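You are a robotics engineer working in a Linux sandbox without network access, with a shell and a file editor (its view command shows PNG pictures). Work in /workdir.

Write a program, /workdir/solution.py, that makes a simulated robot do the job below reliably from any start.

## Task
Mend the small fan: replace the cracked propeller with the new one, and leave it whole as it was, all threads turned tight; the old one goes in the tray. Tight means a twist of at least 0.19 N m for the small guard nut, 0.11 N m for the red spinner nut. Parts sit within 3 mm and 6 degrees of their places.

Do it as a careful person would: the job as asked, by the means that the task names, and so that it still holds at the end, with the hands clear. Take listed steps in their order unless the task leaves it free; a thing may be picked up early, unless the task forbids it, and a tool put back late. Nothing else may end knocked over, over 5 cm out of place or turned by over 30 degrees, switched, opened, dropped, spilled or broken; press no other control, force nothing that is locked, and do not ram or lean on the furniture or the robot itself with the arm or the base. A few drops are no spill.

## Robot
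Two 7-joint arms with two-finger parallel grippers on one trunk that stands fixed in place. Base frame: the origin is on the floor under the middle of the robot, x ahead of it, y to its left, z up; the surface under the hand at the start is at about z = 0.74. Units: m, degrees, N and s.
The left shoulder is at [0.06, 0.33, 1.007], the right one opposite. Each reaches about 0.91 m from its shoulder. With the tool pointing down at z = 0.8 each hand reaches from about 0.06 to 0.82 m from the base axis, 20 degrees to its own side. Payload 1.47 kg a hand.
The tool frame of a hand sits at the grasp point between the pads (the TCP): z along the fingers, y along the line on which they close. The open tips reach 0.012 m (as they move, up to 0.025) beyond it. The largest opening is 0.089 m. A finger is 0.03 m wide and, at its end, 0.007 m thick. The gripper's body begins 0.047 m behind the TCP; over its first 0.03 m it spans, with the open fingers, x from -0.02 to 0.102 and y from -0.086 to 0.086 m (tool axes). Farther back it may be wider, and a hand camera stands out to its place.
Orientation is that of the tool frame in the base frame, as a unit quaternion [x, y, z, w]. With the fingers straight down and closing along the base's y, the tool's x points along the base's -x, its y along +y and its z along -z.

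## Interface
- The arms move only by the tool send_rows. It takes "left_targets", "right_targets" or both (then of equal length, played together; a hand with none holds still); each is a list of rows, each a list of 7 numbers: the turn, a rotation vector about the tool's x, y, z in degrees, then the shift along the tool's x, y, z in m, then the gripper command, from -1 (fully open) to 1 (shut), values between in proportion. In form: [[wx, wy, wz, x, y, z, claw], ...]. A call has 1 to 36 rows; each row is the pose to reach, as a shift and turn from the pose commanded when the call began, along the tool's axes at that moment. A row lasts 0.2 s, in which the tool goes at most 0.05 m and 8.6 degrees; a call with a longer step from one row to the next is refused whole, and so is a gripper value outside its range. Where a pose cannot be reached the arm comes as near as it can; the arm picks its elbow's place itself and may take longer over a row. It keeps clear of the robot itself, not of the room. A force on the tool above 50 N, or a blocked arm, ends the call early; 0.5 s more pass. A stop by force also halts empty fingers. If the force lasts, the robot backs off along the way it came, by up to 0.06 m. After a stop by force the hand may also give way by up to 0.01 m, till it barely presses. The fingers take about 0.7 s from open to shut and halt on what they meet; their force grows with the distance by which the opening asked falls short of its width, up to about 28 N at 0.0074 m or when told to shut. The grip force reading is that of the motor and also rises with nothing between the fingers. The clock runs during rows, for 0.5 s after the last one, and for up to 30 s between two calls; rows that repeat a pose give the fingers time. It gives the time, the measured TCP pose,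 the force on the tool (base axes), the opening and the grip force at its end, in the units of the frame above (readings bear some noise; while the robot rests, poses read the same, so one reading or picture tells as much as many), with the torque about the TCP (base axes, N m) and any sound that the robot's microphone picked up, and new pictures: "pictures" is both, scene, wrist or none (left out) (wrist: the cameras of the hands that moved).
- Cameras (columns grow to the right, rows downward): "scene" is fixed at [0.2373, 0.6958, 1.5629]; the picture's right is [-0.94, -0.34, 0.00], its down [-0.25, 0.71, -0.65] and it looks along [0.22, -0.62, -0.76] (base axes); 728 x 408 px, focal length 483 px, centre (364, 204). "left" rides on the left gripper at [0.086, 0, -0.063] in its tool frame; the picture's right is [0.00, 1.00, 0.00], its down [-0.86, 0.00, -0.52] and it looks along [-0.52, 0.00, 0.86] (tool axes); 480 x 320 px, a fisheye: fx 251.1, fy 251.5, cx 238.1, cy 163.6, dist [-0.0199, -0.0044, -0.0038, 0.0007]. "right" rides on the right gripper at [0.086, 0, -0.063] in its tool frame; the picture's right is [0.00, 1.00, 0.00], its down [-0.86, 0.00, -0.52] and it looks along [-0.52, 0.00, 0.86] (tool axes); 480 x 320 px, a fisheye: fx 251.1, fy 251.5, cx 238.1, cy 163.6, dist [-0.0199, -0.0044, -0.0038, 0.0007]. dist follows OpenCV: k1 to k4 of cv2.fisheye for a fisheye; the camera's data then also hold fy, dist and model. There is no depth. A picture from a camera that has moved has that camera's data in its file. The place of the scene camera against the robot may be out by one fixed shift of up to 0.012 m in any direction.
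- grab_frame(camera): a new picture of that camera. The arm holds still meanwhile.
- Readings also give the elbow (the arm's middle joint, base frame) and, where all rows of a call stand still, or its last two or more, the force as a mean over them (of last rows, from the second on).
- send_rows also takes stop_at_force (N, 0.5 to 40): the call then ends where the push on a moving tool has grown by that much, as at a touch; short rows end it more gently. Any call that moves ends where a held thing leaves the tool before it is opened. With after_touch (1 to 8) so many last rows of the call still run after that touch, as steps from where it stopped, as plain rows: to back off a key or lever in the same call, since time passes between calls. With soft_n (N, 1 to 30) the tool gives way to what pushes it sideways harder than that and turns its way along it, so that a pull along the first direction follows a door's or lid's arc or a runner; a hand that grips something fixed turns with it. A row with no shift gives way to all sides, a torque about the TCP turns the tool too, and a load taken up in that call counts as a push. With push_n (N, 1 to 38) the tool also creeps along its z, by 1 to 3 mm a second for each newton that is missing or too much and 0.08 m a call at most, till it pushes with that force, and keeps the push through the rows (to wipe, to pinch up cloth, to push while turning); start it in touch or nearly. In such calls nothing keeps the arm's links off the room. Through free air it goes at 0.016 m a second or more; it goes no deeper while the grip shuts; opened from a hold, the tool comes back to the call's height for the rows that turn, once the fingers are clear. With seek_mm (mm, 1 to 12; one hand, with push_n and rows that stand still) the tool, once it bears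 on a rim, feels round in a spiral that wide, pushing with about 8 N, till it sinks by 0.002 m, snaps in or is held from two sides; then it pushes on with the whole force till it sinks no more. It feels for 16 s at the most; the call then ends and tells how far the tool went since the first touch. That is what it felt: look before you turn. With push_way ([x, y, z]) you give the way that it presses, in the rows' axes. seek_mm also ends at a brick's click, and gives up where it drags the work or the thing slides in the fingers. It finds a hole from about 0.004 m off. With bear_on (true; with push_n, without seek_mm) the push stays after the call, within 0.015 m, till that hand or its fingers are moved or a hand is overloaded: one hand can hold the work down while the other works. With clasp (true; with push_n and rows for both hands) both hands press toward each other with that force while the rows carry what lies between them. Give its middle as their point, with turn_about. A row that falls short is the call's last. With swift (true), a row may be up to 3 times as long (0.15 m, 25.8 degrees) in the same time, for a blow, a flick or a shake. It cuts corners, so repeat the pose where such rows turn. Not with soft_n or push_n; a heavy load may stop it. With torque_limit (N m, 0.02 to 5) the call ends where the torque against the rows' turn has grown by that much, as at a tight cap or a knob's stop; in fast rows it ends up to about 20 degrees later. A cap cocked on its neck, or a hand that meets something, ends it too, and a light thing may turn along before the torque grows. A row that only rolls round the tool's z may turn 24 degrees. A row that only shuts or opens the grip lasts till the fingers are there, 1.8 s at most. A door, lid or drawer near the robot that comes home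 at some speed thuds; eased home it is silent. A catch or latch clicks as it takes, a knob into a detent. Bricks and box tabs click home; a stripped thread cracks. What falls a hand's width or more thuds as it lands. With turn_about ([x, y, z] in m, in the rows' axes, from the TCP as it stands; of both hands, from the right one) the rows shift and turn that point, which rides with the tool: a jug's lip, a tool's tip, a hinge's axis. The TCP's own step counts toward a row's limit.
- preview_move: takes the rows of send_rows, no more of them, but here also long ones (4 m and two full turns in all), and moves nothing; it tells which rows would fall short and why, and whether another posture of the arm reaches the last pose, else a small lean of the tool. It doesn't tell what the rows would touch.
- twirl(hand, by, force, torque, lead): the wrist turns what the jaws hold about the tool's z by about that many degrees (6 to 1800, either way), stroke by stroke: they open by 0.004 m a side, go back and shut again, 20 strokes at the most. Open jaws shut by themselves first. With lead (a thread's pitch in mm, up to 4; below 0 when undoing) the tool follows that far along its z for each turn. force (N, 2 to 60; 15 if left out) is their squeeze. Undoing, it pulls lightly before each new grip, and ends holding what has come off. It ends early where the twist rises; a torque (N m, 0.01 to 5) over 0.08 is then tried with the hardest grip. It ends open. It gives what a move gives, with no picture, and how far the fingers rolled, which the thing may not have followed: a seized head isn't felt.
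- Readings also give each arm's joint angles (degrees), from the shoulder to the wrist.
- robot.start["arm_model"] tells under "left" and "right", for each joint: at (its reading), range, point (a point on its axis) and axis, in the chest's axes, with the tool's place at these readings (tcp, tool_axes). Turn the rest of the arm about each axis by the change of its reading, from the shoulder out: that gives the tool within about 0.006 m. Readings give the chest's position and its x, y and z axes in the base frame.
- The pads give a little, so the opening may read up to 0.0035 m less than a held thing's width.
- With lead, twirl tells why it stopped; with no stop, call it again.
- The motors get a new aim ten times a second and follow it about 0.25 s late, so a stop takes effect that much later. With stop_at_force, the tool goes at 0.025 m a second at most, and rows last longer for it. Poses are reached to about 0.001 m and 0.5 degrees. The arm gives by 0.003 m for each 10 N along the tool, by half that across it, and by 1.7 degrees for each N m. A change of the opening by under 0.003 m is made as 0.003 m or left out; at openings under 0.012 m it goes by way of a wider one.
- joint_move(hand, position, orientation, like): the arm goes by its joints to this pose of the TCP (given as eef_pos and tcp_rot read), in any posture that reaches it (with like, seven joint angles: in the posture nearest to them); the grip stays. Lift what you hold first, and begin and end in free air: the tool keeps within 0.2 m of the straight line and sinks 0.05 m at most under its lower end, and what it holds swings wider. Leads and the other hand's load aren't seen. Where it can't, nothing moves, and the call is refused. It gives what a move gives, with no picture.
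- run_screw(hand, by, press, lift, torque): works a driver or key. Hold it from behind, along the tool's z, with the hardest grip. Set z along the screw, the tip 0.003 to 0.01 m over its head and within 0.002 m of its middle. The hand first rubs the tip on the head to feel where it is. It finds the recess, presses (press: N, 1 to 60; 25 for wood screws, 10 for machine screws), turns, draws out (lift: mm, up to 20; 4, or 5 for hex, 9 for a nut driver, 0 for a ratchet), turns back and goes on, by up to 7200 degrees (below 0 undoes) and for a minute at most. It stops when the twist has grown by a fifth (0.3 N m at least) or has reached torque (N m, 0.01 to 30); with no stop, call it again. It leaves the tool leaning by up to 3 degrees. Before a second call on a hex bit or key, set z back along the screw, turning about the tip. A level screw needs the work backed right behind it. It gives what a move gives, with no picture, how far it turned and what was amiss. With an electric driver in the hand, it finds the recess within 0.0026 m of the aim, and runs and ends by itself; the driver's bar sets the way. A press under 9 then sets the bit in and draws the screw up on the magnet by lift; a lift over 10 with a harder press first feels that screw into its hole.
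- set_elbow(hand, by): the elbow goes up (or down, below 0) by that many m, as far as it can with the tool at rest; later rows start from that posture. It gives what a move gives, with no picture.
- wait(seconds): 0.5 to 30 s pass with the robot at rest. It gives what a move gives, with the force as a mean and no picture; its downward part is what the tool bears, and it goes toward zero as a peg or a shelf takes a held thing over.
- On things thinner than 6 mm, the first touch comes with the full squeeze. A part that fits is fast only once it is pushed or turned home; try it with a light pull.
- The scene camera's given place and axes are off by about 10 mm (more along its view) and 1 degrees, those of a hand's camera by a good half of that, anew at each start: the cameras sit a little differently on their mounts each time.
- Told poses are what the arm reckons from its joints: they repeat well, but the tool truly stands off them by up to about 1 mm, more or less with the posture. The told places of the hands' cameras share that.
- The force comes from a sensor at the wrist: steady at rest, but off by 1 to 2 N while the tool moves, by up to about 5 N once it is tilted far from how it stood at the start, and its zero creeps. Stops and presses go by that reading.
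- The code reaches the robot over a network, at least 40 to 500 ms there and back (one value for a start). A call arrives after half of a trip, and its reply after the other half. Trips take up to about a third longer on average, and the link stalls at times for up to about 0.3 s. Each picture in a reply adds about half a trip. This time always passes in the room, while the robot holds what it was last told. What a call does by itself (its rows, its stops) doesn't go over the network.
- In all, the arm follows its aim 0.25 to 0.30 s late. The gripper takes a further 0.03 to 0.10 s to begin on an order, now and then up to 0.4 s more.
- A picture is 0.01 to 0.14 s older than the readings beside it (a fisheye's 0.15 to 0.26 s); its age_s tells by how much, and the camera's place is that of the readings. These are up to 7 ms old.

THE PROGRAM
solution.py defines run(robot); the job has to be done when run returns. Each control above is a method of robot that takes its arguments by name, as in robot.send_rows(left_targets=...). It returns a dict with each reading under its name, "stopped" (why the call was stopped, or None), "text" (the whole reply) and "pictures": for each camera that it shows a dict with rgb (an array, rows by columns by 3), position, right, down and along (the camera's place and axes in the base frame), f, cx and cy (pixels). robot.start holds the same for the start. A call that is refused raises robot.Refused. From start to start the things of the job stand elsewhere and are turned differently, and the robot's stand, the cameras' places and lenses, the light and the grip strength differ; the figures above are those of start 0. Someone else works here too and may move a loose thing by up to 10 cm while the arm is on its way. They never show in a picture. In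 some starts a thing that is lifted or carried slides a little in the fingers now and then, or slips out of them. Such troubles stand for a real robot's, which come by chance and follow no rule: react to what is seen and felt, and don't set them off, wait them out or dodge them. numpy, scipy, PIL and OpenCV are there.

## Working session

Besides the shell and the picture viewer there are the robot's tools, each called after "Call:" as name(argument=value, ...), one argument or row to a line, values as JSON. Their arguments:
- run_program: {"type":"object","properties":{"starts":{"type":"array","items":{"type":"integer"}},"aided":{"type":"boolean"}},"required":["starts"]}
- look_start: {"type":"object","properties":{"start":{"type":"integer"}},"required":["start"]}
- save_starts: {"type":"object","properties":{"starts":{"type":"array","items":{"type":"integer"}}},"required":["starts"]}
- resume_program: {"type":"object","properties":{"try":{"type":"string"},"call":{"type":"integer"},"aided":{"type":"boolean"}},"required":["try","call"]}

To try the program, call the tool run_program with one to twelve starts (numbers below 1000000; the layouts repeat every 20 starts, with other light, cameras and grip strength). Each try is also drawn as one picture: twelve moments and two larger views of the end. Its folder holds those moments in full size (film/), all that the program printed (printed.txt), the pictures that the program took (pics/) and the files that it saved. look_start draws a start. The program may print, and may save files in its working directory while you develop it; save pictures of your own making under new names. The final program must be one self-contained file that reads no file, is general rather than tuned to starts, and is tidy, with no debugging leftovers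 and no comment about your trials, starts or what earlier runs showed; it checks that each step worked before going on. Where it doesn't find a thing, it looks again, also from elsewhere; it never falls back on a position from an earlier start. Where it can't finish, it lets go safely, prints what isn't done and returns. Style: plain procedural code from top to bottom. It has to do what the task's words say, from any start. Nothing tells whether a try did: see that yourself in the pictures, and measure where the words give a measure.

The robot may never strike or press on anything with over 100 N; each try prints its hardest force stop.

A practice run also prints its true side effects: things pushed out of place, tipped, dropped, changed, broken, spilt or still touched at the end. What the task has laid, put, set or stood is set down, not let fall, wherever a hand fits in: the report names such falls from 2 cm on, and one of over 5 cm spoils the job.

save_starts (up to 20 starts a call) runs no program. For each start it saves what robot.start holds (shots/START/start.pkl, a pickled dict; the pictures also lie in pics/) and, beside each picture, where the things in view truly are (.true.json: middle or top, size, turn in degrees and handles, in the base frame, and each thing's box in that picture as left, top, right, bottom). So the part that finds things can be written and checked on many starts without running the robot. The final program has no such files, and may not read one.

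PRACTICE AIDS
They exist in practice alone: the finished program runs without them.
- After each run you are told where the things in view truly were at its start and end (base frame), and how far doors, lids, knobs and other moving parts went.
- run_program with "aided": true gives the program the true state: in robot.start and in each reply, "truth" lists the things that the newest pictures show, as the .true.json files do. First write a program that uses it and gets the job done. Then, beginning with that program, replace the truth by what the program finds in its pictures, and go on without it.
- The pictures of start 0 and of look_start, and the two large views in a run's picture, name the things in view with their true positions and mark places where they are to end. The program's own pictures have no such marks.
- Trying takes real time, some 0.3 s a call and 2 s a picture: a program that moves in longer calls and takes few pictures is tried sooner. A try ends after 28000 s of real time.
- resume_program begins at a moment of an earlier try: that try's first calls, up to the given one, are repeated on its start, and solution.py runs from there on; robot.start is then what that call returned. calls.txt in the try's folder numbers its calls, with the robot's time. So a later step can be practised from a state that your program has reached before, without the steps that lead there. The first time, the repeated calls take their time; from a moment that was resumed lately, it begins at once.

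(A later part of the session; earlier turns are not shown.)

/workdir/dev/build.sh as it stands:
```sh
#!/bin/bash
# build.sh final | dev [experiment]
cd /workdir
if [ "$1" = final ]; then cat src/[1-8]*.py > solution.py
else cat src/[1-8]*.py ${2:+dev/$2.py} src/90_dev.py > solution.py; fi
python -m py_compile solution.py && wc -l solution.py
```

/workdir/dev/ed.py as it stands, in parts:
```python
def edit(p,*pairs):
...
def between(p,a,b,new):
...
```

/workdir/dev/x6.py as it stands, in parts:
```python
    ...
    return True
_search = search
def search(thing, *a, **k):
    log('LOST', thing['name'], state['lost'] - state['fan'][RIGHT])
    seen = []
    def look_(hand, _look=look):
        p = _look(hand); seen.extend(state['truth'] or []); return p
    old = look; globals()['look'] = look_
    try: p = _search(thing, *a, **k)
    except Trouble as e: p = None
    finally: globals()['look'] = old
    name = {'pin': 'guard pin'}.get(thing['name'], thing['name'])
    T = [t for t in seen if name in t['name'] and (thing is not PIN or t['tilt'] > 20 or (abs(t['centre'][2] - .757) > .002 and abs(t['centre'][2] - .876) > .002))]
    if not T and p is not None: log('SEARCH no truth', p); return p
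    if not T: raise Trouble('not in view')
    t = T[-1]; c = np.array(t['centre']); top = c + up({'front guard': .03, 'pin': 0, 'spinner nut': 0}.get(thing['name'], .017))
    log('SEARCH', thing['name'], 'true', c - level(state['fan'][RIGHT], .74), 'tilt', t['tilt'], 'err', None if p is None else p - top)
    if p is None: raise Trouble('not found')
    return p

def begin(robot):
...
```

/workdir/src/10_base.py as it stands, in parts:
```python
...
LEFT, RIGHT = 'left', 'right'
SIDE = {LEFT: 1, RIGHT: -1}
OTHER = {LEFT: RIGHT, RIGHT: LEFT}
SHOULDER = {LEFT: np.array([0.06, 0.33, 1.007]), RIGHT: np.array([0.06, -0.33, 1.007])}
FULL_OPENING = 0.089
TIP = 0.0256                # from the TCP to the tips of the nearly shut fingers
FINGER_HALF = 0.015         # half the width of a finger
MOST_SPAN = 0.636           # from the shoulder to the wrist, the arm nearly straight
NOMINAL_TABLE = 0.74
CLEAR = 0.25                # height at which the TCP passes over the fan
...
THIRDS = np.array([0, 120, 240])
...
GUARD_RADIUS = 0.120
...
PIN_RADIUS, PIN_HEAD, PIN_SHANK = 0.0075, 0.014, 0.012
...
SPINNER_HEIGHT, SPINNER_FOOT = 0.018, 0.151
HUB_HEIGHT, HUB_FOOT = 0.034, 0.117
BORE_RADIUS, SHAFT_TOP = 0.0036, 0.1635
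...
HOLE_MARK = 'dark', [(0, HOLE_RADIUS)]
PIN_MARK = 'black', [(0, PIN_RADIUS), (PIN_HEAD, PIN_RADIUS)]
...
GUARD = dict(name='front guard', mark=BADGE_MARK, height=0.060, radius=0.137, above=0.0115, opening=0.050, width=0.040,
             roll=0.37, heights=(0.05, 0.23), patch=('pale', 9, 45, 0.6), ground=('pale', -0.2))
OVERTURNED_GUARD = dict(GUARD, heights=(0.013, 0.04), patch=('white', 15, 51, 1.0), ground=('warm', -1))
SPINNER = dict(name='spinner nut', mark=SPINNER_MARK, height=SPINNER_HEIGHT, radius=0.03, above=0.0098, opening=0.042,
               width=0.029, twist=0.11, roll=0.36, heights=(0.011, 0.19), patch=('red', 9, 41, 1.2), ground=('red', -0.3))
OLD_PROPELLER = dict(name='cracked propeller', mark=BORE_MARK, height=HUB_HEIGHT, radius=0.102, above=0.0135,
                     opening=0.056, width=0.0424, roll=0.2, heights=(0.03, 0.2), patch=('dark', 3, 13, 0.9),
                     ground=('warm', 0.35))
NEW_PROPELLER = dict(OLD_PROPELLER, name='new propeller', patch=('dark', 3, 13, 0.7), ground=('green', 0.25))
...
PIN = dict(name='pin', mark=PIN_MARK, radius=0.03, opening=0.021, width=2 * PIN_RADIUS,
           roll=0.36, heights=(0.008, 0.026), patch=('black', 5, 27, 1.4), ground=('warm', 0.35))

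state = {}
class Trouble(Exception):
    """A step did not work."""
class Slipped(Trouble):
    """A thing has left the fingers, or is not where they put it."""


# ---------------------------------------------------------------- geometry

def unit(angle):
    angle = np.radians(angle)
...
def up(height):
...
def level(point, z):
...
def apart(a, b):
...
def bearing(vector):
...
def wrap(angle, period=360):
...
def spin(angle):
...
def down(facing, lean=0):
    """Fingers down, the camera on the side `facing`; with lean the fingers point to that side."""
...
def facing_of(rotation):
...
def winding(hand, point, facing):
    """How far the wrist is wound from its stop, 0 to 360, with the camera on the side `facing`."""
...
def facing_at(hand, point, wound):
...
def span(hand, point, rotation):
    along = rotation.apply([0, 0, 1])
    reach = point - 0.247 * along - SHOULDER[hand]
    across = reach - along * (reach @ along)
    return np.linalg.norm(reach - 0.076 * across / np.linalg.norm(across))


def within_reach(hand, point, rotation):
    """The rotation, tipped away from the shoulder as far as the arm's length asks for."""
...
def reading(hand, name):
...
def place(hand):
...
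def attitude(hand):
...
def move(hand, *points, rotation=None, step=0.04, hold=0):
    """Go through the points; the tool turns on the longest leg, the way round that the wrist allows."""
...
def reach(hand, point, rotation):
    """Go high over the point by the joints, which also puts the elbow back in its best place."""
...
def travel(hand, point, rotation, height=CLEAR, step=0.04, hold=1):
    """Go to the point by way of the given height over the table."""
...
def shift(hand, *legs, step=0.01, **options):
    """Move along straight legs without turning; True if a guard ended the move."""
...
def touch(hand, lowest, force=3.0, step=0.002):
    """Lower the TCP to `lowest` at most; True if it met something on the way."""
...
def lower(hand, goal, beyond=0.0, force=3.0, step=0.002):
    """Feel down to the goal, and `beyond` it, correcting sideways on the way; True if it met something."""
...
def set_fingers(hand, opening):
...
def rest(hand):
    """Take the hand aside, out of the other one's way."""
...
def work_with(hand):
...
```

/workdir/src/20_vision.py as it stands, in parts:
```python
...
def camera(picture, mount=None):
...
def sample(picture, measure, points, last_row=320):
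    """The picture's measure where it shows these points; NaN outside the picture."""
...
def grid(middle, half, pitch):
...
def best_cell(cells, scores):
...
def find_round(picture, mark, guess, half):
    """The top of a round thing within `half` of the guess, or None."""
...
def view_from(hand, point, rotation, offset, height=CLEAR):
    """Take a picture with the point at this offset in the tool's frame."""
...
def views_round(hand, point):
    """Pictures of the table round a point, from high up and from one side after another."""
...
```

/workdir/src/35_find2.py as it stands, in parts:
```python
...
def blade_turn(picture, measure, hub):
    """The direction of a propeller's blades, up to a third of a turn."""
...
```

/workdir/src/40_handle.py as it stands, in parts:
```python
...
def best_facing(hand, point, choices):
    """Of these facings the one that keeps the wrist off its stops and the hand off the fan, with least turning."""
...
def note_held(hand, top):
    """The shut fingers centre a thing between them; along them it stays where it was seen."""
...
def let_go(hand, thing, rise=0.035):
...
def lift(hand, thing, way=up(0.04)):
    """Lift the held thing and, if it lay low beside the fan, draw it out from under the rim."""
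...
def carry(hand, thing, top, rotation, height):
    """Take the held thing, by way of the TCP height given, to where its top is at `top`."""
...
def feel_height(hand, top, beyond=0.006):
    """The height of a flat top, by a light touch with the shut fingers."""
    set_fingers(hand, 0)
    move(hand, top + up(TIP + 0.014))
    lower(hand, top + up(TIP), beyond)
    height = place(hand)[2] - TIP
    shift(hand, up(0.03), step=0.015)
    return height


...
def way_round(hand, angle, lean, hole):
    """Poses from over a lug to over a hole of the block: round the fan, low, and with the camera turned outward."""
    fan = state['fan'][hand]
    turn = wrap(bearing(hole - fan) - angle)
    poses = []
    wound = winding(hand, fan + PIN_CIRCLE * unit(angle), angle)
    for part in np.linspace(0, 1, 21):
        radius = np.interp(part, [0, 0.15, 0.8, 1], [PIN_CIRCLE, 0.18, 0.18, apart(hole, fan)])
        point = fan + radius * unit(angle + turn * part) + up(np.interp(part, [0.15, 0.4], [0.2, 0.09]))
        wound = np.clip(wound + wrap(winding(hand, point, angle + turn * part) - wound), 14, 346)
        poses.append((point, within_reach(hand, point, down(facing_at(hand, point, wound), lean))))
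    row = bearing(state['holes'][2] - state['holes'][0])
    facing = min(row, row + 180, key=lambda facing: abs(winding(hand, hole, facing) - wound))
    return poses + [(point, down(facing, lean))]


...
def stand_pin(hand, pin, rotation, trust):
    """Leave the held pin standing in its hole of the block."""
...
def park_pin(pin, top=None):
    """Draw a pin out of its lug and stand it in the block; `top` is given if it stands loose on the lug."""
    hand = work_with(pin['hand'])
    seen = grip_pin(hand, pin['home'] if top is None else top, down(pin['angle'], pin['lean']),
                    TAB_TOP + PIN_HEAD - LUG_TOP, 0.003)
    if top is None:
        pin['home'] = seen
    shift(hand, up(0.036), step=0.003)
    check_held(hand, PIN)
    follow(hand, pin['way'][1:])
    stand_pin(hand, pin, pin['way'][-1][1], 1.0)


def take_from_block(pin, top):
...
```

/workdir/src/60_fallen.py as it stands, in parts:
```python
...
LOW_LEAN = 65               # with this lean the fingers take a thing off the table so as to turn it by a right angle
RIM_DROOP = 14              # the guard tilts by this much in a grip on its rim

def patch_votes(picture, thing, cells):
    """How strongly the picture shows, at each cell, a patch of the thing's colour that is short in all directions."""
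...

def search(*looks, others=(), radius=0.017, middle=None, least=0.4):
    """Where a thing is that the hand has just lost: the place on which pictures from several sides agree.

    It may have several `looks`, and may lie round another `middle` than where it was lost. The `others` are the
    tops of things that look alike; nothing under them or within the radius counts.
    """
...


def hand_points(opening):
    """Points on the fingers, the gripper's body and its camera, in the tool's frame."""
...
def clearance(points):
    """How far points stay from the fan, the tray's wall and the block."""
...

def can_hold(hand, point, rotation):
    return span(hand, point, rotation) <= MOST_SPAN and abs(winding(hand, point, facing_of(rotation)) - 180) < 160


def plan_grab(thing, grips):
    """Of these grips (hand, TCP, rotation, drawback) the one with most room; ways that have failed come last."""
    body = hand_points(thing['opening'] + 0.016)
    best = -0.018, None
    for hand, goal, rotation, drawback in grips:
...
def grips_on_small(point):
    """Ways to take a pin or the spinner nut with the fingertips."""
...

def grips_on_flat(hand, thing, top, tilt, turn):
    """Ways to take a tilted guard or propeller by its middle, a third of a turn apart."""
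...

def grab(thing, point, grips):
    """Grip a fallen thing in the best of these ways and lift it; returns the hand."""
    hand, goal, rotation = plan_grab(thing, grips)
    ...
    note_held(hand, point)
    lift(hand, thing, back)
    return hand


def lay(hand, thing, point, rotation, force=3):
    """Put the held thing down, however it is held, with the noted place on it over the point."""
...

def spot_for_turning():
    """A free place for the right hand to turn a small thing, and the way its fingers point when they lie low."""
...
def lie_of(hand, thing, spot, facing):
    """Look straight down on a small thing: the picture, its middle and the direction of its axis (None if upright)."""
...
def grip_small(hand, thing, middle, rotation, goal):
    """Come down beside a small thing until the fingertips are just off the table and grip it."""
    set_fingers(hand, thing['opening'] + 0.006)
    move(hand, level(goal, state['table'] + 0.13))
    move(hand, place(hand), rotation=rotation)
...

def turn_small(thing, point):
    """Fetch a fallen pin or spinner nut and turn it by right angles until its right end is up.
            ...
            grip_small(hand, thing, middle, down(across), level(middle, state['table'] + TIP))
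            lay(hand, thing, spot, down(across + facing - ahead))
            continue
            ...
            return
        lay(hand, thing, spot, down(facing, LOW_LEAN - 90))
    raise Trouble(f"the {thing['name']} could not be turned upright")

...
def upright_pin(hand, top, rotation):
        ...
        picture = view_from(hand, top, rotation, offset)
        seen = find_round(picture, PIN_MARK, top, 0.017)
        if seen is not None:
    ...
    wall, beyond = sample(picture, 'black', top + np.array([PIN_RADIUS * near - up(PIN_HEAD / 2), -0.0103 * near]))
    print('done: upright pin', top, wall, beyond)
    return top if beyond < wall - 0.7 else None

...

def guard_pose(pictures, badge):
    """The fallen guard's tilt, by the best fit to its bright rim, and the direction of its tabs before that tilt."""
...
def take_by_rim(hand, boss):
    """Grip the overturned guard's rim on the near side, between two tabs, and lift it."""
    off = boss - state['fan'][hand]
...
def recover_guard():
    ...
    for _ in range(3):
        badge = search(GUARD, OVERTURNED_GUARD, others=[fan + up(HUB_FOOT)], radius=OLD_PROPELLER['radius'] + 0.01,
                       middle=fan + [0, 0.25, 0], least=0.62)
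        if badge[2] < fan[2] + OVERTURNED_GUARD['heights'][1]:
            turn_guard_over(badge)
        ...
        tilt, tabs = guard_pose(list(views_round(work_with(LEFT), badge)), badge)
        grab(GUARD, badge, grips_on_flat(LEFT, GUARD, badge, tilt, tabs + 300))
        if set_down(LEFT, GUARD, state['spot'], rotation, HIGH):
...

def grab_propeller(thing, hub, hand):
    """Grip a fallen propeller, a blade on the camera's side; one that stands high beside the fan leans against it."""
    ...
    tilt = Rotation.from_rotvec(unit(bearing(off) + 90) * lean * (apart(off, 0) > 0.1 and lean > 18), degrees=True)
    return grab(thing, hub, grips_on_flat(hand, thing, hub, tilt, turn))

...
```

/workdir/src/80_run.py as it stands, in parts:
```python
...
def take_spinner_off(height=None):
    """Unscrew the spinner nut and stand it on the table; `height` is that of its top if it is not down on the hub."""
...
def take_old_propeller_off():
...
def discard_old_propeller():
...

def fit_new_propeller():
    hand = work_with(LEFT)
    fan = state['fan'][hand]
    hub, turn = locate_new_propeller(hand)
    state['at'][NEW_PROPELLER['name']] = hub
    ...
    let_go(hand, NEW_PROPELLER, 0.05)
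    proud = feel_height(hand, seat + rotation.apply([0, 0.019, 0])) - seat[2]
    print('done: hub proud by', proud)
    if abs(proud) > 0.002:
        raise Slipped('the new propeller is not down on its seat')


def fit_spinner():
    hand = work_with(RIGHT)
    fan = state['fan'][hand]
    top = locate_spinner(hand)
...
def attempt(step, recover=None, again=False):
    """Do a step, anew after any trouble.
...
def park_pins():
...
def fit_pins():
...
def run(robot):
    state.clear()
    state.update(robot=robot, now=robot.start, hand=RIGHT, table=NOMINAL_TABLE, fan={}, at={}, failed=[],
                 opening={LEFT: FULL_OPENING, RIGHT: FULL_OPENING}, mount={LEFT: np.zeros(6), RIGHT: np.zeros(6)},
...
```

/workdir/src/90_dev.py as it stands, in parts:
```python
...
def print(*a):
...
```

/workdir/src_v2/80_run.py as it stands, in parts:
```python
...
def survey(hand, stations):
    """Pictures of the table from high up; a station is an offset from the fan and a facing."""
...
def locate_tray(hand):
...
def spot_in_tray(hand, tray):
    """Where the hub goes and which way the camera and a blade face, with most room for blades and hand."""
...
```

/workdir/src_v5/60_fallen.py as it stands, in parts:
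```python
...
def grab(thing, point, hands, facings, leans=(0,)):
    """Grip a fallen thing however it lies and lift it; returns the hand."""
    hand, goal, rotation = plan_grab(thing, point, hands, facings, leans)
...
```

```bash
cd /workdir; python - <<'E'
import sys; sys.path.insert(0,'dev')
from ed import *
F='src/60_fallen.py'
edit('src/10_base.py',("patch=('black', 5, 27, 1.4)","patch=('black', 5, 21, 1.6)"))
between(F,'def search(','def hand_points','''def search(*looks, decoys=(), middle=None):
    """Where a thing is that the hand has just lost: the place on which pictures from several sides agree.

    It may have several `looks`, and may lie round another `middle` than where it was lost. Nothing counts under
    or within the radius of the `decoys`, which are given as top and radius.
    """
    state['tray'] = locate_tray(work_with(RIGHT))
    around = level(state['lost'], state['table'])
    hand = work_with(min(SHOULDER, key=lambda hand: apart(around, SHOULDER[hand])))
    area = grid(around if middle is None else middle, looks[0]['roll'], 0.003)
    layers = [np.stack([area + up(height) for height in np.arange(*thing['heights'], 0.005)]) for thing in looks]
    cells = np.concatenate(layers)
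    possible = cells[..., 1] < state['fan'][hand][1] + 0.62
    for top, radius in decoys:
        possible &= (apart(cells, top) > radius) | (cells[..., 2] > top[2] + 0.04)
    votes = []
    for side, needed in ((None, 0.75), (hand, 0.72), (OTHER[hand], 0.66)):
        for picture in survey(work_with(side)) if side else views_round(hand, around):
            votes.append(np.concatenate([patch_votes(picture, thing, layer) for thing, layer in zip(looks, layers)]))
        ranked = np.sort(votes, 0)
        agreed = possible * (ranked[-3] + 0.2 * ranked[-5:].sum(0))
        print('done: search', looks[0]['name'], agreed.max(), best_cell(cells, agreed))
        if agreed.max() > needed:
            return best_cell(cells, agreed)
    raise Missing(f"the fallen {looks[0]['name']} was not found")


''')
between(F,'def can_hold','def plan_grab','''def can_hold(hand, point, rotation):
    """Whether the arm is long enough, its wrist off the stops and its forearm clear of the other shoulder."""
    wrist = point - rotation.apply([0, 0, WRIST])
    return (span(hand, point, rotation) <= MOST_SPAN and abs(winding(hand, point, facing_of(rotation)) - 180) < 160
            and (wrist[0] > 0.3 or SIDE[hand] * wrist[1] > -0.05))


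''')
edit('src/10_base.py',("0.247 * along","WRIST * along"),("MOST_SPAN = 0.636 ","WRIST = 0.247               # from the wrist to the TCP\nMOST_SPAN = 0.636 "),
("""    \"\"\"A thing has left the fingers, or is not where they put it.\"\"\"
""","""    \"\"\"A thing has left the fingers, or is not where they put it.\"\"\"


class Missing(Trouble):
    \"\"\"A fallen thing is nowhere to be seen.\"\"\"
"""))
between(F,'def grips_on_flat','def grab(','''def grips_on_flat(hand, thing, top, tilt, facings, leans=(0,)):
    """Ways to take a guard or propeller by its middle when it lies with this tilt."""
    for facing, lean in product(facings, leans):
        rotation = tilt * down(facing, lean)
        goal = top + tilt.apply(up(thing['above'] - TIP + 0.0001 * abs(lean))) - rotation.apply([0, 0, TIP])
        yield hand, goal, within_reach(hand, goal, rotation), 0.0002 * abs(lean)


''')
edit(F,("    lift(hand, thing, back)\n    return hand","    lift(hand, thing, back if thing in (PIN, SPINNER) else back / 2)\n    return hand"),
("grips_on_flat(LEFT, GUARD, badge, tilt, tabs + 300)","grips_on_flat(LEFT, GUARD, badge, tilt, tabs + 300 + THIRDS)"),
("""        badge = search(GUARD, OVERTURNED_GUARD, others=[fan + up(HUB_FOOT)], radius=OLD_PROPELLER['radius'] + 0.01,
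                       middle=fan + [0, 0.25, 0], least=0.62)
""","""        badge = search(GUARD, OVERTURNED_GUARD, decoys=[(fan + up(HUB_FOOT), 0.112)], middle=fan + [0, 0.25, 0])
"""))
between(F,'def lay(','def spot_for_turning','''def lay(hand, thing, point, rotation, height=None):
    """Put the held thing down, however it is held, with the noted place on it over the point."""
    goal = point - rotation.apply(state['held'])
    height = height or CLEAR + 0.4 * thing['radius']
    move(hand, level(place(hand), max(place(hand)[2], state['table'] + height)))
    travel(hand, level(goal, state['table'] + height), rotation, height, step=0.03, hold=0)
    move(hand, goal + up(0.03 + 0.3 * thing['radius']), rotation=rotation, step=0.03, hold=1)
    if reading(hand, 'opening') < 0.003:
        raise Slipped(f"the {thing['name']} slipped out")
    touch(hand, goal[2] - 0.02, 6 if thing in (OLD_PROPELLER, NEW_PROPELLER) else 3, step=0.003)
    let_go(hand, dict(thing, opening=reading(hand, 'opening') + 0.014), 0.06)
    state['lost'] = state['at'][thing['name']] = point


''')
edit(F,("""    fan = state['fan'][hand]
    cells = grid(fan + [0.05, -0.3, 0.008], 0.3, 0.004)
""","""    fan = state['fan'][hand]
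    state['tray'] = locate_tray(hand)
    cells = grid(fan + [0.05, -0.3, 0.008], 0.3, 0.004)
"""),
("move(hand, level(goal, state['table'] + 0.13))","move(hand, level(goal, state['table'] + TURNING))"),
("RIM_DROOP = 14 ","TURNING = 0.13              # height at which the hand turns a small thing\nRIM_DROOP = 14 "))
between(F,'def turn_small','def guard_pose','''def turn_small(thing, spot, facing):
    """Lay the held pin or spinner nut on the spot and turn it by right angles until its right end is up.

    The spinner nut then stands on the table; a pin is left in the right hand, which leans by LOW_LEAN - 90.
    """
    hand = state['hand']
    if hand == LEFT:
        lay(hand, thing, state['fan'][hand] + [-0.175, -0.09, 0.008], down(180))
        raise Trouble(f"the {thing['name']} was passed to the other hand")
    lay(hand, thing, spot, down(facing))
    for _ in range(8):
        picture, middle, axis = lie_of(hand, thing, spot, facing)
        top = level(middle, state['table'] + SPINNER_HEIGHT)
        if thing is SPINNER and axis is None and find_round(picture, HOLE_MARK, top, 0.005) is None:
            state['at'][thing['name']] = top
            return
        ahead = facing if axis is None else axis
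        if abs(wrap(ahead - facing)) > 15:
            across = best_facing(hand, middle, (ahead, ahead + 180))
            grip_small(hand, thing, middle, down(across), level(middle, state['table'] + TIP))
            lay(hand, thing, spot, down(across + facing - ahead), TURNING)
            continue
        grip_small(hand, thing, middle, down(ahead, LOW_LEAN), level(middle - 0.018 * unit(ahead), state['table'] + 0.0245))
        if thing is PIN and axis is not None:
            state['held'] -= attitude(hand).inv().apply(PIN_HEAD / 2 * unit(ahead))
            return
        lay(hand, thing, spot, down(facing, LOW_LEAN - 90), TURNING)
    raise Trouble(f"the {thing['name']} could not be turned upright")


def uncover_spinner():
    """Take off the propeller under which the spinner nut may have come to lie; False if none is on the shaft."""
    lost = state['lost']
    if OLD_PROPELLER['name'] not in state['at']:
        discard_old_propeller()
    elif state['fitted']:
        state['fitted'] = False
        attempt(partial(lay_new_propeller_back, state['fan'][LEFT] + up(HUB_FOOT + HUB_HEIGHT)), recover_new_propeller)
    else:
        return False
    state['lost'] = lost
    return True


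def recover_spinner():
    """Stand the spinner nut on the table, wherever it has come to rest."""
    fan = state['fan'][RIGHT]
    try:
        point = search(SPINNER)
    except Missing:
        if not uncover_spinner():
            raise
        point = search(SPINNER)
    if apart(point, fan) < 0.008 and point[2] > fan[2] + SPINNER_FOOT:
        hand = work_with(RIGHT)
        reach(hand, point, down(facing_at(hand, fan, 180)))
        return take_spinner_off(feel_height(hand, level(fan, fan[2] + SHAFT_TOP + SPINNER_HEIGHT), 0.018))
    if apart(point, fan) < GUARD_RADIUS and fan[2] + 0.08 < point[2] < fan[2] + SPINNER_FOOT and uncover_spinner():
        point = search(SPINNER)
    spot, facing = spot_for_turning()
    grab(SPINNER, point, grips_on_small(point))
    turn_small(SPINNER, spot, facing)


def upright_pin(hand, mouth, rotation):
    """From two views, the top of a pin that stands upright in the hole with this mouth, or None."""
    top = mouth + up(PIN_HEAD + 0.005)
    set_fingers(hand, 0.06)
    reach(hand, top, rotation)
    sights = []
    for offset in ([0.06, 0, 0.09], [-0.015, 0, 0.065], [0.02, 0.055, 0.09], [0.02, -0.055, 0.09]):
        picture = view_from(hand, top, rotation, offset)
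        seen = find_round(picture, PIN_MARK, top, 0.01)
        if seen is not None:
            ray = camera(picture)[0] - seen
            sights.append((seen, ray / ray[2]))
        if len(sights) == 2:
            break
    else:
        return None
    (first, steep), (second, flat) = sights
    top = first + steep * ((second - first) @ (steep - flat)) / np.sum((steep - flat) ** 2)
    near = unit(bearing(flat))
    wall, beyond = sample(picture, 'black', top + np.array([PIN_RADIUS * near - up(PIN_HEAD / 2), -0.0103 * near]))
    print('done: upright pin', top - mouth, wall, beyond)
    return top if beyond < wall - 0.7 and apart(top, mouth) < 0.004 else None


def take_off_lug(pin):
    """Close the fingers just over the pin's lug, where it may lie askew in its hole; True if they lift it."""
    hand, rotation = work_with(pin['hand']), down(pin['angle'], pin['lean'])
    set_fingers(hand, 0.04)
    reach(hand, pin['grip'], rotation)
    move(hand, pin['grip'] + up(0.025), rotation=rotation)
    if lower(hand, pin['grip'] + up(0.001)):
        shift(hand, up(0.002))
    if not 0.004 < set_fingers(hand, 0) < 0.026:
        let_go(hand, dict(PIN, opening=0.04))
        return False
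    note_held(hand, pin['home'] - up(PIN_HEAD / 2))
    shift(hand, up(0.036), step=0.004)
    return True


def recover_pin(pin):
    """Stand a pin that has slipped out in its hole of the block."""
    hand, at_lug = work_with(pin['hand']), apart(state['lost'], pin['home']) < 0.08
    if at_lug:
        top = upright_pin(hand, pin['home'] - up(PIN_HEAD), down(pin['angle'], pin['lean']))
        if top is not None:
            return park_pin(pin, top)
    if apart(state['lost'], pin['hole']) < 0.08:
        top = upright_pin(hand, pin['hole'], pin['way'][-1][1])
        if top is not None and top[2] < pin['hole'][2] + PIN_HEAD + 0.004:
            return
        if top is not None:
            return stand_pin(take_from_block(pin, top), pin, pin['way'][-1][1], 1.0)
    spot, facing = spot_for_turning()
    if not (at_lug and 'grip' in pin and take_off_lug(pin)):
        point = search(PIN, decoys=[(other['hole'], 0.017) for other in state['pins'] if other is not pin])
        grab(PIN, point, grips_on_small(point))
    turn_small(PIN, spot, facing)
    row = bearing(state['holes'][2] - state['holes'][0])
    rotations = [down(row + turn, LOW_LEAN - 90) for turn in (90, 270, 60, 120, 240, 300)]
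    over = pin['hole'] + up(0.03)

    def room_for_hand(rotation):
        body = over + rotation.apply(hand_points(0.03)[20:] - state['held'])
        return can_hold(RIGHT, over, rotation), round(min(0.015, clearance(body[body[:, 2] > over[2] + 0.015]).min()), 3)

    rotation = max(rotations, key=room_for_hand)
    move(RIGHT, level(place(RIGHT), state['table'] + 0.15), rotation=down(facing_of(attitude(RIGHT))))
    carry(RIGHT, PIN, pin['hole'] + up(0.1), rotation, 0.2)
    stand_pin(RIGHT, pin, rotation, 0.3)


''')
between(F,'def grab_propeller',None,'''def move_propeller(hand, thing, hub, goal, turns):
    """Fetch a propeller and lay it with its hub at the goal and a blade in one of these directions.

    One that stands high beside the fan leans against it.
    """
    rotation = down(facing_at(work_with(hand), hub, 100))
    reach(hand, hub, rotation)
    picture = view_from(hand, hub, rotation, [0, 0, 0.17])
    ring = hub + 0.013 * unit(np.arange(0, 360, 10))
    unlike = sum(np.abs(picture[measure] - np.nanmedian(sample(picture, measure, ring))) for measure in ('green', 'warm'))
    turn = blade_turn(dict(picture, like=-unlike.clip(0.1, 0.4)), 'like', hub)
    off, slant = hub - state['fan'][hand], np.hypot(HUB_HEIGHT, 0.88 * thing['radius'])
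    lean = np.degrees(np.arcsin(min(off[2] / slant, 0.97)) - np.arcsin(HUB_HEIGHT / slant))
    tilt = Rotation.from_rotvec(unit(bearing(off) + 90) * lean * (apart(off, 0) > 0.1 and lean > 18), degrees=True)
    grab(thing, hub, grips_on_flat(hand, thing, hub, tilt, turn + np.arange(0, 360, 60), (0, -25)))
    square = spin(-turn) * tilt.inv() * attitude(hand)
    facing = best_facing(hand, goal, facing_of(square) + turns)
    lay(hand, thing, goal, spin(facing - facing_of(square)) * square)


def back_on_shaft(hand):
    """Whether the propeller that was lost over the shaft has slid right down on it."""
    fan = state['fan'][hand]
    if apart(state['lost'], fan) > 0.02:
        return False
    reach(work_with(hand), fan, down(facing_at(hand, fan, 180)))
    return hub_seated(hand)


def recover_old_propeller():
    if back_on_shaft(RIGHT):
        return take_old_propeller_off()
    hub = search(OLD_PROPELLER, decoys=[(hole, 0.035) for hole in state['holes']])
    foot, facing = spot_in_tray(RIGHT)
    move_propeller(RIGHT, OLD_PROPELLER, hub, foot + up(HUB_HEIGHT), facing + THIRDS)


def lay_new_propeller_back(hub):
    move_propeller(LEFT, NEW_PROPELLER, hub, state['at'][NEW_PROPELLER['name']], np.arange(0, 360, 15))


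def recover_new_propeller():
    """Lay the new propeller back where it was, unless it has fallen into its seat or flat on the open table."""
    state['fitted'] = back_on_shaft(LEFT)
    if not state['fitted']:
        hub = search(NEW_PROPELLER)
        if hub[2] > state['table'] + HUB_HEIGHT + 0.006 or apart(hub, state['fan'][LEFT]) < 0.2:
            lay_new_propeller_back(hub)
''')
edit('src/40_handle.py',("""    move(hand, top + up(TIP + 0.014))
    lower(hand, top + up(TIP), beyond)
    height = place(hand)[2] - TIP
    shift(hand, up(0.03), step=0.015)
    return height
""","""    move(hand, level(top, np.clip(place(hand)[2] - top[2], TIP + 0.014, TIP + 0.06) + top[2]))
    lower(hand, top + up(TIP), beyond)
    height = place(hand)[2] - TIP
    shift(hand, up(0.03), step=0.015)
    return height


def hub_seated(hand):
    """Whether a propeller sits right down on the shaft, by a touch on its hub beside the shaft's end."""
    seat = state['fan'][hand] + up(HUB_FOOT + HUB_HEIGHT)
    return abs(feel_height(hand, seat + attitude(hand).apply([0, 0.019, 0])) - seat[2]) < 0.002
"""),
("        pin['home'] = seen\n","        pin.update(home=seen, grip=place(hand))\n"))
edit('src/80_run.py',("""    proud = feel_height(hand, seat + rotation.apply([0, 0.019, 0])) - seat[2]
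    print('done: hub proud by', proud)
    if abs(proud) > 0.002:
""","""    state['fitted'] = hub_seated(hand)
    if not state['fitted']:
"""),
("""def fit_new_propeller():
    hand""","""def fit_new_propeller():
    if state['fitted']:
        return
    hand"""),
("""def fit_spinner():
    hand""","""def fit_spinner():
    attempt(fit_new_propeller, recover_new_propeller, again=True)
    hand"""),
("at={}, failed=[],","at={}, failed=[], fitted=False,"))
E
python - <<'E'
s=open('/workdir/dev/x6.py').read()
s=s.replace("failed=[],","failed=[], fitted=False,").replace("except Trouble as e: p = None","except Missing as e: p = None").replace("raise Trouble('not in view')","raise Missing('not in view')").replace("raise Trouble('not found')","raise Missing('not found')")
open('/workdir/dev/x6.py','w').write(s)
E
dev/build.sh dev x6; sed -n '/^def attempt/,/^def park_pins/p' src/80_run.py
```

```text
1801 solution.py
def attempt(step, recover=None, again=False):
    """Do a step, anew after any trouble.

    A thing that slips away, or is missed time after time, is recovered; with `again` the step is then redone.
    """
    action = step
    for number in range(10):
        try:
            action()
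            if action is step or not again:
                return
            action = step
        except Trouble as trouble:
            print(f'{trouble}; trying again')
            if recover and (isinstance(trouble, Slipped) or (action is step and number >= 2)):
                state['lost'], action = place(state['hand']), recover
            with suppress(Trouble):
                put_back(state['hand'])
    raise Trouble('too many tries have failed')


def park_pins():  File "<stdin>", line 286
    """Whether a propeller sits right down on the shaft, by a touch on its hub beside the shaft's end."""
                                                                                               ^
SyntaxError: unterminated string literal (detected at line 286)
```

```bash
ls -t /tmp/bash_jobs.$UID/ | head -3; ls /tmp/bash_jobs.$UID/$(ls -t /tmp/bash_jobs.$UID/ | sed -n 2p); cd /workdir; grep -c decoys src/60_fallen.py
```

```text
af2bf172fc64
af2bf172fc64
0
```

```bash
cd /workdir; cat > /tmp/e1.py <<'E'
import sys; sys.path.insert(0,'dev')
from ed import *
F='src/60_fallen.py'
edit('src/10_base.py',("patch=('black', 5, 27, 1.4)","patch=('black', 5, 21, 1.6)"))
between(F,'def search(','def hand_points','''def search(*looks, decoys=(), middle=None):
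    """Where a thing is that the hand has just lost: the place on which pictures from several sides agree.

    It may have several `looks`, and may lie round another `middle` than where it was lost. Nothing counts under
    or within the radius of the `decoys`, which are given as top and radius.
    """
    state['tray'] = locate_tray(work_with(RIGHT))
    around = level(state['lost'], state['table'])
    hand = work_with(min(SHOULDER, key=lambda hand: apart(around, SHOULDER[hand])))
    area = grid(around if middle is None else middle, looks[0]['roll'], 0.003)
    layers = [np.stack([area + up(height) for height in np.arange(*thing['heights'], 0.005)]) for thing in looks]
    cells = np.concatenate(layers)
    possible = cells[..., 1] < state['fan'][hand][1] + 0.62
    for top, radius in decoys:
        possible &= (apart(cells, top) > radius) | (cells[..., 2] > top[2] + 0.04)
    votes = []
    for side, needed in ((None, 0.75), (hand, 0.72), (OTHER[hand], 0.66)):
        for picture in survey(work_with(side)) if side else views_round(hand, around):
            votes.append(np.concatenate([patch_votes(picture, thing, layer) for thing, layer in zip(looks, layers)]))
        ranked = np.sort(votes, 0)
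        agreed = possible * (ranked[-3] + 0.2 * ranked[-5:].sum(0))
        print('done: search', looks[0]['name'], agreed.max(), best_cell(cells, agreed))
        if agreed.max() > needed:
            return best_cell(cells, agreed)
    raise Missing(f"the fallen {looks[0]['name']} was not found")


''')
between(F,'def can_hold','def plan_grab','''def can_hold(hand, point, rotation):
    """Whether the arm is long enough, its wrist off the stops and its forearm clear of the other shoulder."""
    wrist = point - rotation.apply([0, 0, WRIST])
    return (span(hand, point, rotation) <= MOST_SPAN and abs(winding(hand, point, facing_of(rotation)) - 180) < 160
            and (wrist[0] > 0.3 or SIDE[hand] * wrist[1] > -0.05))


''')
edit('src/10_base.py',("0.247 * along","WRIST * along"),("MOST_SPAN = 0.636 ","WRIST = 0.247               # from the wrist to the TCP\nMOST_SPAN = 0.636 "),
('''or is not where they put it."""
''','''or is not where they put it."""


class Missing(Trouble):
    """A fallen thing is nowhere to be seen."""
'''))
between(F,'def grips_on_flat','def grab(','''def grips_on_flat(hand, thing, top, tilt, facings, leans=(0,)):
    """Ways to take a guard or propeller by its middle when it lies with this tilt."""
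    for facing, lean in product(facings, leans):
        rotation = tilt * down(facing, lean)
        goal = top + tilt.apply(up(thing['above'] - TIP + 0.0001 * abs(lean))) - rotation.apply([0, 0, TIP])
        yield hand, goal, within_reach(hand, goal, rotation), 0.0002 * abs(lean)


''')
edit(F,("    lift(hand, thing, back)\n    return hand","    lift(hand, thing, back if thing in (PIN, SPINNER) else back / 2)"),
("however it lies and lift it; returns the hand","and lift it") if False else ("and lift it; returns the hand.","and lift it."),
("grips_on_flat(LEFT, GUARD, badge, tilt, tabs + 300)","grips_on_flat(LEFT, GUARD, badge, tilt, tabs + 300 + THIRDS)"),
("""        badge = search(GUARD, OVERTURNED_GUARD, others=[fan + up(HUB_FOOT)], radius=OLD_PROPELLER['radius'] + 0.01,
                       middle=fan + [0, 0.25, 0], least=0.62)
""","""        badge = search(GUARD, OVERTURNED_GUARD, decoys=[(fan + up(HUB_FOOT), 0.112)], middle=fan + [0, 0.25, 0])
"""))
between(F,'def lay(','def spot_for_turning','''def lay(hand, thing, point, rotation, height=None):
    """Put the held thing down, however it is held, with the noted place on it over the point."""
    goal = point - rotation.apply(state['held'])
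    height = height or CLEAR + 0.4 * thing['radius']
    move(hand, level(place(hand), max(place(hand)[2], state['table'] + height)))
    travel(hand, level(goal, state['table'] + height), rotation, height, step=0.03, hold=0)
    move(hand, goal + up(0.03 + 0.3 * thing['radius']), rotation=rotation, step=0.03, hold=1)
    if reading(hand, 'opening') < 0.003:
        raise Slipped(f"the {thing['name']} slipped out")
    touch(hand, goal[2] - 0.02, 6 if thing in (OLD_PROPELLER, NEW_PROPELLER) else 3, step=0.003)
    let_go(hand, dict(thing, opening=reading(hand, 'opening') + 0.014), 0.06)
    state['lost'] = state['at'][thing['name']] = point


''')
edit(F,("""    fan = state['fan'][hand]
    cells = grid(fan + [0.05, -0.3, 0.008], 0.3, 0.004)
""","""    fan = state['fan'][hand]
    state['tray'] = locate_tray(hand)
    cells = grid(fan + [0.05, -0.3, 0.008], 0.3, 0.004)
"""),
("move(hand, level(goal, state['table'] + 0.13))","move(hand, level(goal, state['table'] + TURNING))"),
("RIM_DROOP = 14 ","TURNING = 0.13              # height at which the hand turns a small thing\nRIM_DROOP = 14 "))
between(F,'def turn_small','    if hand == LEFT:','''def turn_small(thing, spot, facing):
    """Lay the held pin or spinner nut on the spot and turn it by right angles until its right end is up.

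    The spinner nut then stands on the table; a pin is left in the right hand, which leans by LOW_LEAN - 90.
    """
    hand = state['hand']
''')
edit(F,("down(across + facing - ahead))","down(across + facing - ahead), TURNING)"),("down(facing, LOW_LEAN - 90))\n    raise","down(facing, LOW_LEAN - 90), TURNING)\n    raise"))
between(F,'def recover_spinner','    set_fingers(hand, 0.06)','''def uncover_spinner():
    """Take off the propeller under which the spinner nut may have come to lie; False if none is on the shaft."""
    lost = state['lost']
    if OLD_PROPELLER['name'] not in state['at']:
        discard_old_propeller()
    elif state['fitted']:
        state['fitted'] = False
        attempt(partial(lay_new_propeller_back, state['fan'][LEFT] + up(HUB_FOOT + HUB_HEIGHT)), recover_new_propeller)
    else:
        return False
    state['lost'] = lost
    return True


def recover_spinner():
    """Stand the spinner nut on the table, wherever it has come to rest."""
    fan = state['fan'][RIGHT]
    try:
        point = search(SPINNER)
    except Missing:
        if not uncover_spinner():
            raise
        point = search(SPINNER)
    if apart(point, fan) < 0.008 and point[2] > fan[2] + SPINNER_FOOT:
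        hand = work_with(RIGHT)
        reach(hand, point, down(facing_at(hand, fan, 180)))
        return take_spinner_off(feel_height(hand, level(fan, fan[2] + SHAFT_TOP + SPINNER_HEIGHT), 0.018))
    if apart(point, fan) < GUARD_RADIUS and 0.08 < point[2] - fan[2] < SPINNER_FOOT and uncover_spinner():
        point = search(SPINNER)
    spot, facing = spot_for_turning()
    grab(SPINNER, point, grips_on_small(point))
    turn_small(SPINNER, spot, facing)


def upright_pin(hand, mouth, rotation):
    """From two views, the top of a pin that stands upright in the hole with this mouth, or None."""
    top = mouth + up(PIN_HEAD + 0.005)
''')
edit(F,("top, 0.017)","top, 0.01)"),("print('done: upright pin', top,","print('done: upright pin', top - mouth,"),("if beyond < wall - 0.7 else","if beyond < wall - 0.7 and apart(top, mouth) < 0.004 else"))
between(F,'def recover_pin',"    row = bearing",'''def take_off_lug(pin):
    """Close the fingers just over the pin's lug, where it may lie askew in its hole; True if they lift it."""
    hand, rotation = work_with(pin['hand']), down(pin['angle'], pin['lean'])
    set_fingers(hand, 0.04)
    reach(hand, pin['grip'], rotation)
    move(hand, pin['grip'] + up(0.025), rotation=rotation)
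    if lower(hand, pin['grip'] + up(0.001)):
        shift(hand, up(0.002))
    if not 0.004 < set_fingers(hand, 0) < 0.026:
        let_go(hand, dict(PIN, opening=0.04))
        return False
    note_held(hand, pin['home'] - up(PIN_HEAD / 2))
    shift(hand, up(0.036), step=0.004)
    return True


def recover_pin(pin):
    """Stand a pin that has slipped out in its hole of the block."""
    hand, at_lug = work_with(pin['hand']), apart(state['lost'], pin['home']) < 0.08
    if at_lug:
        top = upright_pin(hand, pin['home'] - up(PIN_HEAD), down(pin['angle'], pin['lean']))
        if top is not None:
            return park_pin(pin, top)
    if apart(state['lost'], pin['hole']) < 0.08:
        top = upright_pin(hand, pin['hole'], pin['way'][-1][1])
        if top is not None and top[2] < pin['hole'][2] + PIN_HEAD + 0.004:
            return
        if top is not None:
            return stand_pin(take_from_block(pin, top), pin, pin['way'][-1][1], 1.0)
    spot, facing = spot_for_turning()
    if not (at_lug and 'grip' in pin and take_off_lug(pin)):
        point = search(PIN, decoys=[(other['hole'], 0.017) for other in state['pins'] if other is not pin])
        grab(PIN, point, grips_on_small(point))
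    turn_small(PIN, spot, facing)
''')
between(F,'def grab_propeller',"    rotation = down(facing_at(work_with",'''def move_propeller(hand, thing, hub, goal, turns):
    """Fetch a propeller and lay it with its hub at the goal and a blade in one of these directions.

    One that stands high beside the fan leans against it.
    """
''')
between(F,'    return grab(thing, hub',None,'''    grab(thing, hub, grips_on_flat(hand, thing, hub, tilt, turn + np.arange(0, 360, 60), (0, -25)))
    square = spin(-turn) * tilt.inv() * attitude(hand)
    facing = best_facing(hand, goal, facing_of(square) + turns)
    lay(hand, thing, goal, spin(facing - facing_of(square)) * square)


def back_on_shaft(hand):
    """Whether the propeller that was lost over the shaft has slid right down on it."""
    fan = state['fan'][hand]
    if apart(state['lost'], fan) > 0.02:
        return False
    reach(work_with(hand), fan, down(facing_at(hand, fan, 180)))
    return hub_seated(hand)


def recover_old_propeller():
    if back_on_shaft(RIGHT):
        return take_old_propeller_off()
    hub = search(OLD_PROPELLER, decoys=[(hole, 0.035) for hole in state['holes']])
    foot, facing = spot_in_tray(RIGHT)
    move_propeller(RIGHT, OLD_PROPELLER, hub, foot + up(HUB_HEIGHT), facing + THIRDS)


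def lay_new_propeller_back(hub):
    move_propeller(LEFT, NEW_PROPELLER, hub, state['at'][NEW_PROPELLER['name']], np.arange(0, 360, 15))


def recover_new_propeller():
    """Lay the new propeller back where it was, unless it has fallen into its seat or flat on the open table."""
    state['fitted'] = back_on_shaft(LEFT)
    if not state['fitted']:
        hub = search(NEW_PROPELLER)
        if hub[2] > state['table'] + HUB_HEIGHT + 0.006 or apart(hub, state['fan'][LEFT]) < 0.2:
            lay_new_propeller_back(hub)
''')
edit('src/40_handle.py',('''    move(hand, top + up(TIP + 0.014))
''','''    move(hand, top + up(TIP + np.clip(place(hand)[2] - top[2] - TIP, 0.014, 0.06)))
'''),('''    shift(hand, up(0.03), step=0.015)
    return height
''','''    shift(hand, up(0.03), step=0.015)
    return height


def hub_seated(hand):
    """Whether a propeller sits right down on the shaft, by a touch on its hub beside the shaft's end."""
    seat = state['fan'][hand] + up(HUB_FOOT + HUB_HEIGHT)
    return abs(feel_height(hand, seat + attitude(hand).apply([0, 0.019, 0])) - seat[2]) < 0.002
'''),
("        pin['home'] = seen\n","        pin.update(home=seen, grip=place(hand))\n"))
edit('src/80_run.py',("""    proud = feel_height(hand, seat + rotation.apply([0, 0.019, 0])) - seat[2]
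    print('done: hub proud by', proud)
    if abs(proud) > 0.002:
""","""    state['fitted'] = hub_seated(hand)
    if not state['fitted']:
"""),
("""def fit_new_propeller():
    hand""","""def fit_new_propeller():
    if state['fitted']:
        return
    hand"""),
("""def fit_spinner():
    hand""","""def fit_spinner():
    attempt(fit_new_propeller, recover_new_propeller, again=True)
    hand"""),
("at={}, failed=[],","at={}, failed=[], fitted=False,"))
E
cp -r src src_v6; python /tmp/e1.py && dev/build.sh dev x6; grep -n "goal = top + tilt" src/60_fallen.py
```

```text
1876 solution.py
111:        goal = top + tilt.apply(up(thing['above'] - TIP + 0.0001 * abs(lean))) - rotation.apply([0, 0, TIP])
```

```bash
cd /workdir; python - <<'E'
s=open('dev/x6.py').read()
tail=s[s.index('_search = search'):]
head='''

# ---- practice harness: drops things at chosen places
_inj = dict(rng=None, cond=None, done=set())
def draw(step, here):
    rng = _inj['rng']; fan = state['fan'][RIGHT]; lo, hi = DROPS[step]; d = rng.uniform(lo, hi)
    if step == 'park_pin': return lambda p: (p[2] - here[2] > .036 + d if d < 0 else apart(p, here) > d)
    if step == 'fit_pin':
        pin = min(state['pins'], key=lambda pin: apart(pin['hole'], here))
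        return lambda p: apart(p, pin['home']) < max(d, 0) + .014 and p[2] - fan[2] < .2015 + min(d, 0)
    if step.startswith('take'): return lambda p: (p[2] - here[2] > .045 + d if d < 0 else apart(p, fan) > d)
    return lambda p: apart(p, fan) < max(d, .002)
def inject(k, where):
    parts = [p for p in where.split('/') if p not in ('park_pins', 'fit_pins', 'discard_old_propeller')]
    if parts[0] not in DROPS: return False
    key = [a for a in k if a.endswith('_targets')][0]; hand = key[:-8]; rows = k[key]
    if _inj['rng'] is None: _inj['rng'] = np.random.default_rng(int(state['fan'][RIGHT][0] * 1e8))
    if 'set_fingers' in parts: _inj['cond'] = None; return False
    if not (rows[0][6] > .99 and 0.005 < reading(hand, 'opening')) or 'stop_at_force' in k or 'withstands' in parts: return False
    if _inj['cond'] is None:
        tag = parts[0], (int(np.argmin([min(apart(pin['hole'], place(hand)), apart(pin['home'], place(hand))) for pin in state['pins']])) if 'pin' in parts[0].split('_') else 0)
        _inj['tag'] = tag; _inj['cond'] = draw(parts[0], place(hand))
    if _inj['tag'] in _inj['done']: return False
    fine = [(i, f) for i in range(len(rows)) for f in (.25, .5, .75, 1)]
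    for i, f in fine:
        a = np.array(rows[i - 1]) if i else np.r_[np.zeros(6), rows[0][6]]; row = a + (np.array(rows[i]) - a) * f
        if _inj['cond'](place(hand) + attitude(hand).apply(row[3:6])): break
    else: return False
    _inj['done'].add(_inj['tag'])
    row[6] = 1 - 2 * (float(reading(hand, 'opening')) + 0.012) / FULL_OPENING
    k[key] = ([list(r) for r in rows[:i]] + [row.tolist()])[:36]
    return True
'''
open('dev/x10.py','w').write(head+tail+'''
DROPS = dict(park_pin=(-.02, .012), fit_pin=(-.02, .012))
def experiment(robot):
    begin(robot); park_pins(); fit_pins(); rest(state['hand'])
''')
open('dev/x11.py','w').write(head+tail+'''
DROPS = dict(take_spinner_off=(-.01, .125), take_old_propeller_off=(-.02, .17), fit_new_propeller=(-.02, .19), fit_spinner=(-.02, .125))
''')
E
dev/build.sh dev x10
```

```text
1883 solution.py
```

Call:
run_program(
  starts=[206,207,208],
  aided=true,
)

```text
start 206: the program ran to its end; ended at 1250 s after 755 calls; force stops 0; side effects: guard pin2 on the floor; picture: runs/037_start206/film.png
truly, at the start (base frame, m): new propeller middle [0.511, 0.295, 0.757], turned -5.0 degrees; small front guard middle [0.515, -0.02, 0.9], turned -90.0 degrees; small rear guard middle [0.515, -0.02, 0.855], turned -90.0 degrees; red spinner nut middle [0.505, -0.02, 0.9], turned -90.0 degrees; black guard pin middle [0.632, -0.02, 0.876], turned -90.0 degrees; black guard pin middle [0.441, 0.09, 0.876], turned -90.0 degrees; black guard pin middle [0.442, -0.13, 0.876], turned -90.0 degrees; cracked propeller middle [0.505, -0.03, 0.874], turned -90.0 degrees; guard scrap top [0.484, -0.395, 0.744], turned -124.0 degrees
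truly, at the end (base frame, m): new propeller middle [0.511, 0.295, 0.757], turned -5.0 degrees; small front guard middle [0.515, -0.02, 0.9], turned -90.0 degrees; small rear guard middle [0.515, -0.02, 0.855], turned -90.0 degrees; small guard nut middle [0.505, -0.02, 0.842], turned -90.0 degrees; red spinner nut middle [0.505, -0.02, 0.9], turned -90.0 degrees; black guard pin middle [0.345, -0.203, 0.757], turned 175.0 degrees; black guard pin middle [0.442, -0.13, 0.876], turned -90.0 degrees; cracked propeller middle [0.505, -0.03, 0.874], turned -90.0 degrees; guard scrap top [0.484, -0.395, 0.744], turned -124.0 degrees; tray middle [0.484, -0.395, 0.755], turned -124.0 degrees; yellow cross screwdriver middle [0.569, 0.675, 0.848], turned 83.0 degrees; rubber cord bush middle [0.435, 0.67, 0.755], turned -90.0 degrees; red fibre washer middle [0.36, 0.73, 0.751], turned -90.0 degrees; grey pivot cap middle [0.435, 0.74, 0.747], turned -90.0 degrees
the held thing slipped out; trying again
the held thing slipped out; trying again
not found; trying again
not found; trying again
not found; trying again
not found; trying again
not found; trying again
not found; trying again
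not found; trying again
not found; trying again
not found; trying again
CRASH Trouble('too many tries have failed')

start 207: the program ran to its end; ended at 1421 s after 870 calls; force stops 0; side effects: none; picture: runs/037_start207/film.png
truly, at the start (base frame, m): new propeller middle [0.532, 0.327, 0.757], turned -2.0 degrees; small front guard middle [0.615, 0.03, 0.9], turned -90.0 degrees; small rear guard middle [0.615, 0.03, 0.855], turned -90.0 degrees; small guard nut middle [0.605, 0.03, 0.842], turned -90.0 degrees; red spinner nut middle [0.605, 0.03, 0.9], turned -90.0 degrees; black guard pin middle [0.732, 0.03, 0.876], turned -90.0 degrees; black guard pin middle [0.541, 0.14, 0.876], turned -90.0 degrees; black guard pin middle [0.541, -0.08, 0.876], turned -90.0 degrees; cracked propeller middle [0.605, 0.02, 0.874], turned -90.0 degrees; guard scrap top [0.666, -0.316, 0.744], turned -116.0 degrees
truly, at the end (base frame, m): new propeller middle [0.532, 0.327, 0.757], turned -2.0 degrees; small front guard middle [0.615, 0.03, 0.9], turned -90.0 degrees; small rear guard middle [0.615, 0.03, 0.855], turned -90.0 degrees; small guard nut middle [0.605, 0.03, 0.842], turned -90.0 degrees; red spinner nut middle [0.605, 0.03, 0.9], turned -90.0 degrees; black guard pin middle [0.445, -0.154, 0.757], turned 99.0 degrees; black guard pin middle [0.548, 0.285, 0.748], turned -148.0 degrees; black guard pin middle [0.542, -0.08, 0.876], turned -90.0 degrees; cracked propeller middle [0.605, 0.02, 0.874], turned -90.0 degrees; guard scrap top [0.666, -0.316, 0.744], turned -116.0 degrees; tray middle [0.666, -0.316, 0.755], turned -116.0 degrees; rubber cord bush middle [0.535, 0.72, 0.755], turned -90.0 degrees
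the held thing slipped out; trying again
the pin was passed to the other hand; trying again
the held thing slipped out; trying again
not found; trying again
not found; trying again
not found; trying again
not found; trying again
not found; trying again
not found; trying again
not found; trying again
not found; trying again
not found; trying again
CRASH Trouble('too many tries have failed')

start 208: the program ran to its end; ended at 2846 s after 1438 calls; force stops 0; side effects: guard pin2 on the floor; picture: runs/037_start208/film.png
truly, at the start (base frame, m): new propeller middle [0.499, 0.286, 0.757], turned 6.0 degrees; small front guard middle [0.565, 0.03, 0.9], turned -90.0 degrees; small rear guard middle [0.565, 0.03, 0.855], turned -90.0 degrees; red spinner nut middle [0.555, 0.03, 0.9], turned -90.0 degrees; black guard pin middle [0.682, 0.03, 0.876], turned -90.0 degrees; black guard pin middle [0.491, 0.14, 0.876], turned -90.0 degrees; black guard pin middle [0.491, -0.08, 0.876], turned -90.0 degrees; cracked propeller middle [0.555, 0.02, 0.874], turned -90.0 degrees; guard scrap top [0.689, -0.236, 0.744], turned -85.0 degrees
truly, at the end (base frame, m): new propeller middle [0.499, 0.287, 0.757], turned 7.0 degrees; small front guard middle [0.565, 0.03, 0.9], turned -90.0 degrees; small rear guard middle [0.565, 0.03, 0.855], turned -90.0 degrees; small guard nut middle [0.555, 0.03, 0.842], turned -90.0 degrees; red spinner nut middle [0.555, 0.03, 0.9], turned -90.0 degrees; black guard pin middle [0.394, -0.154, 0.757], turned 15.0 degrees; black guard pin middle [0.492, -0.08, 0.876], turned -131.0 degrees; cracked propeller middle [0.555, 0.02, 0.874], turned -90.0 degrees; guard scrap top [0.689, -0.236, 0.744],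 turned -85.0 degrees; tray middle [0.689, -0.236, 0.755], turned -85.0 degrees; rubber cord bush middle [0.485, 0.72, 0.755], turned -90.0 degrees; red fibre washer middle [0.41, 0.78, 0.751], turned -90.0 degrees; yellow cross screwdriver middle [0.619, 0.725, 0.848], turned 83.0 degrees
the held thing slipped out; trying again
the held thing slipped out; trying again
the pin was passed to the other hand; trying again
the held thing slipped out; trying again
the held thing slipped out; trying again
the fingers did not get the pin; trying again
the held thing slipped out; trying again
not found; trying again
not found; trying again
not found; trying again
not found; trying again
not found; trying again
not found; trying again
not found; trying again
not found; trying again
not found; trying again
CRASH Trouble('too many tries have failed')
```

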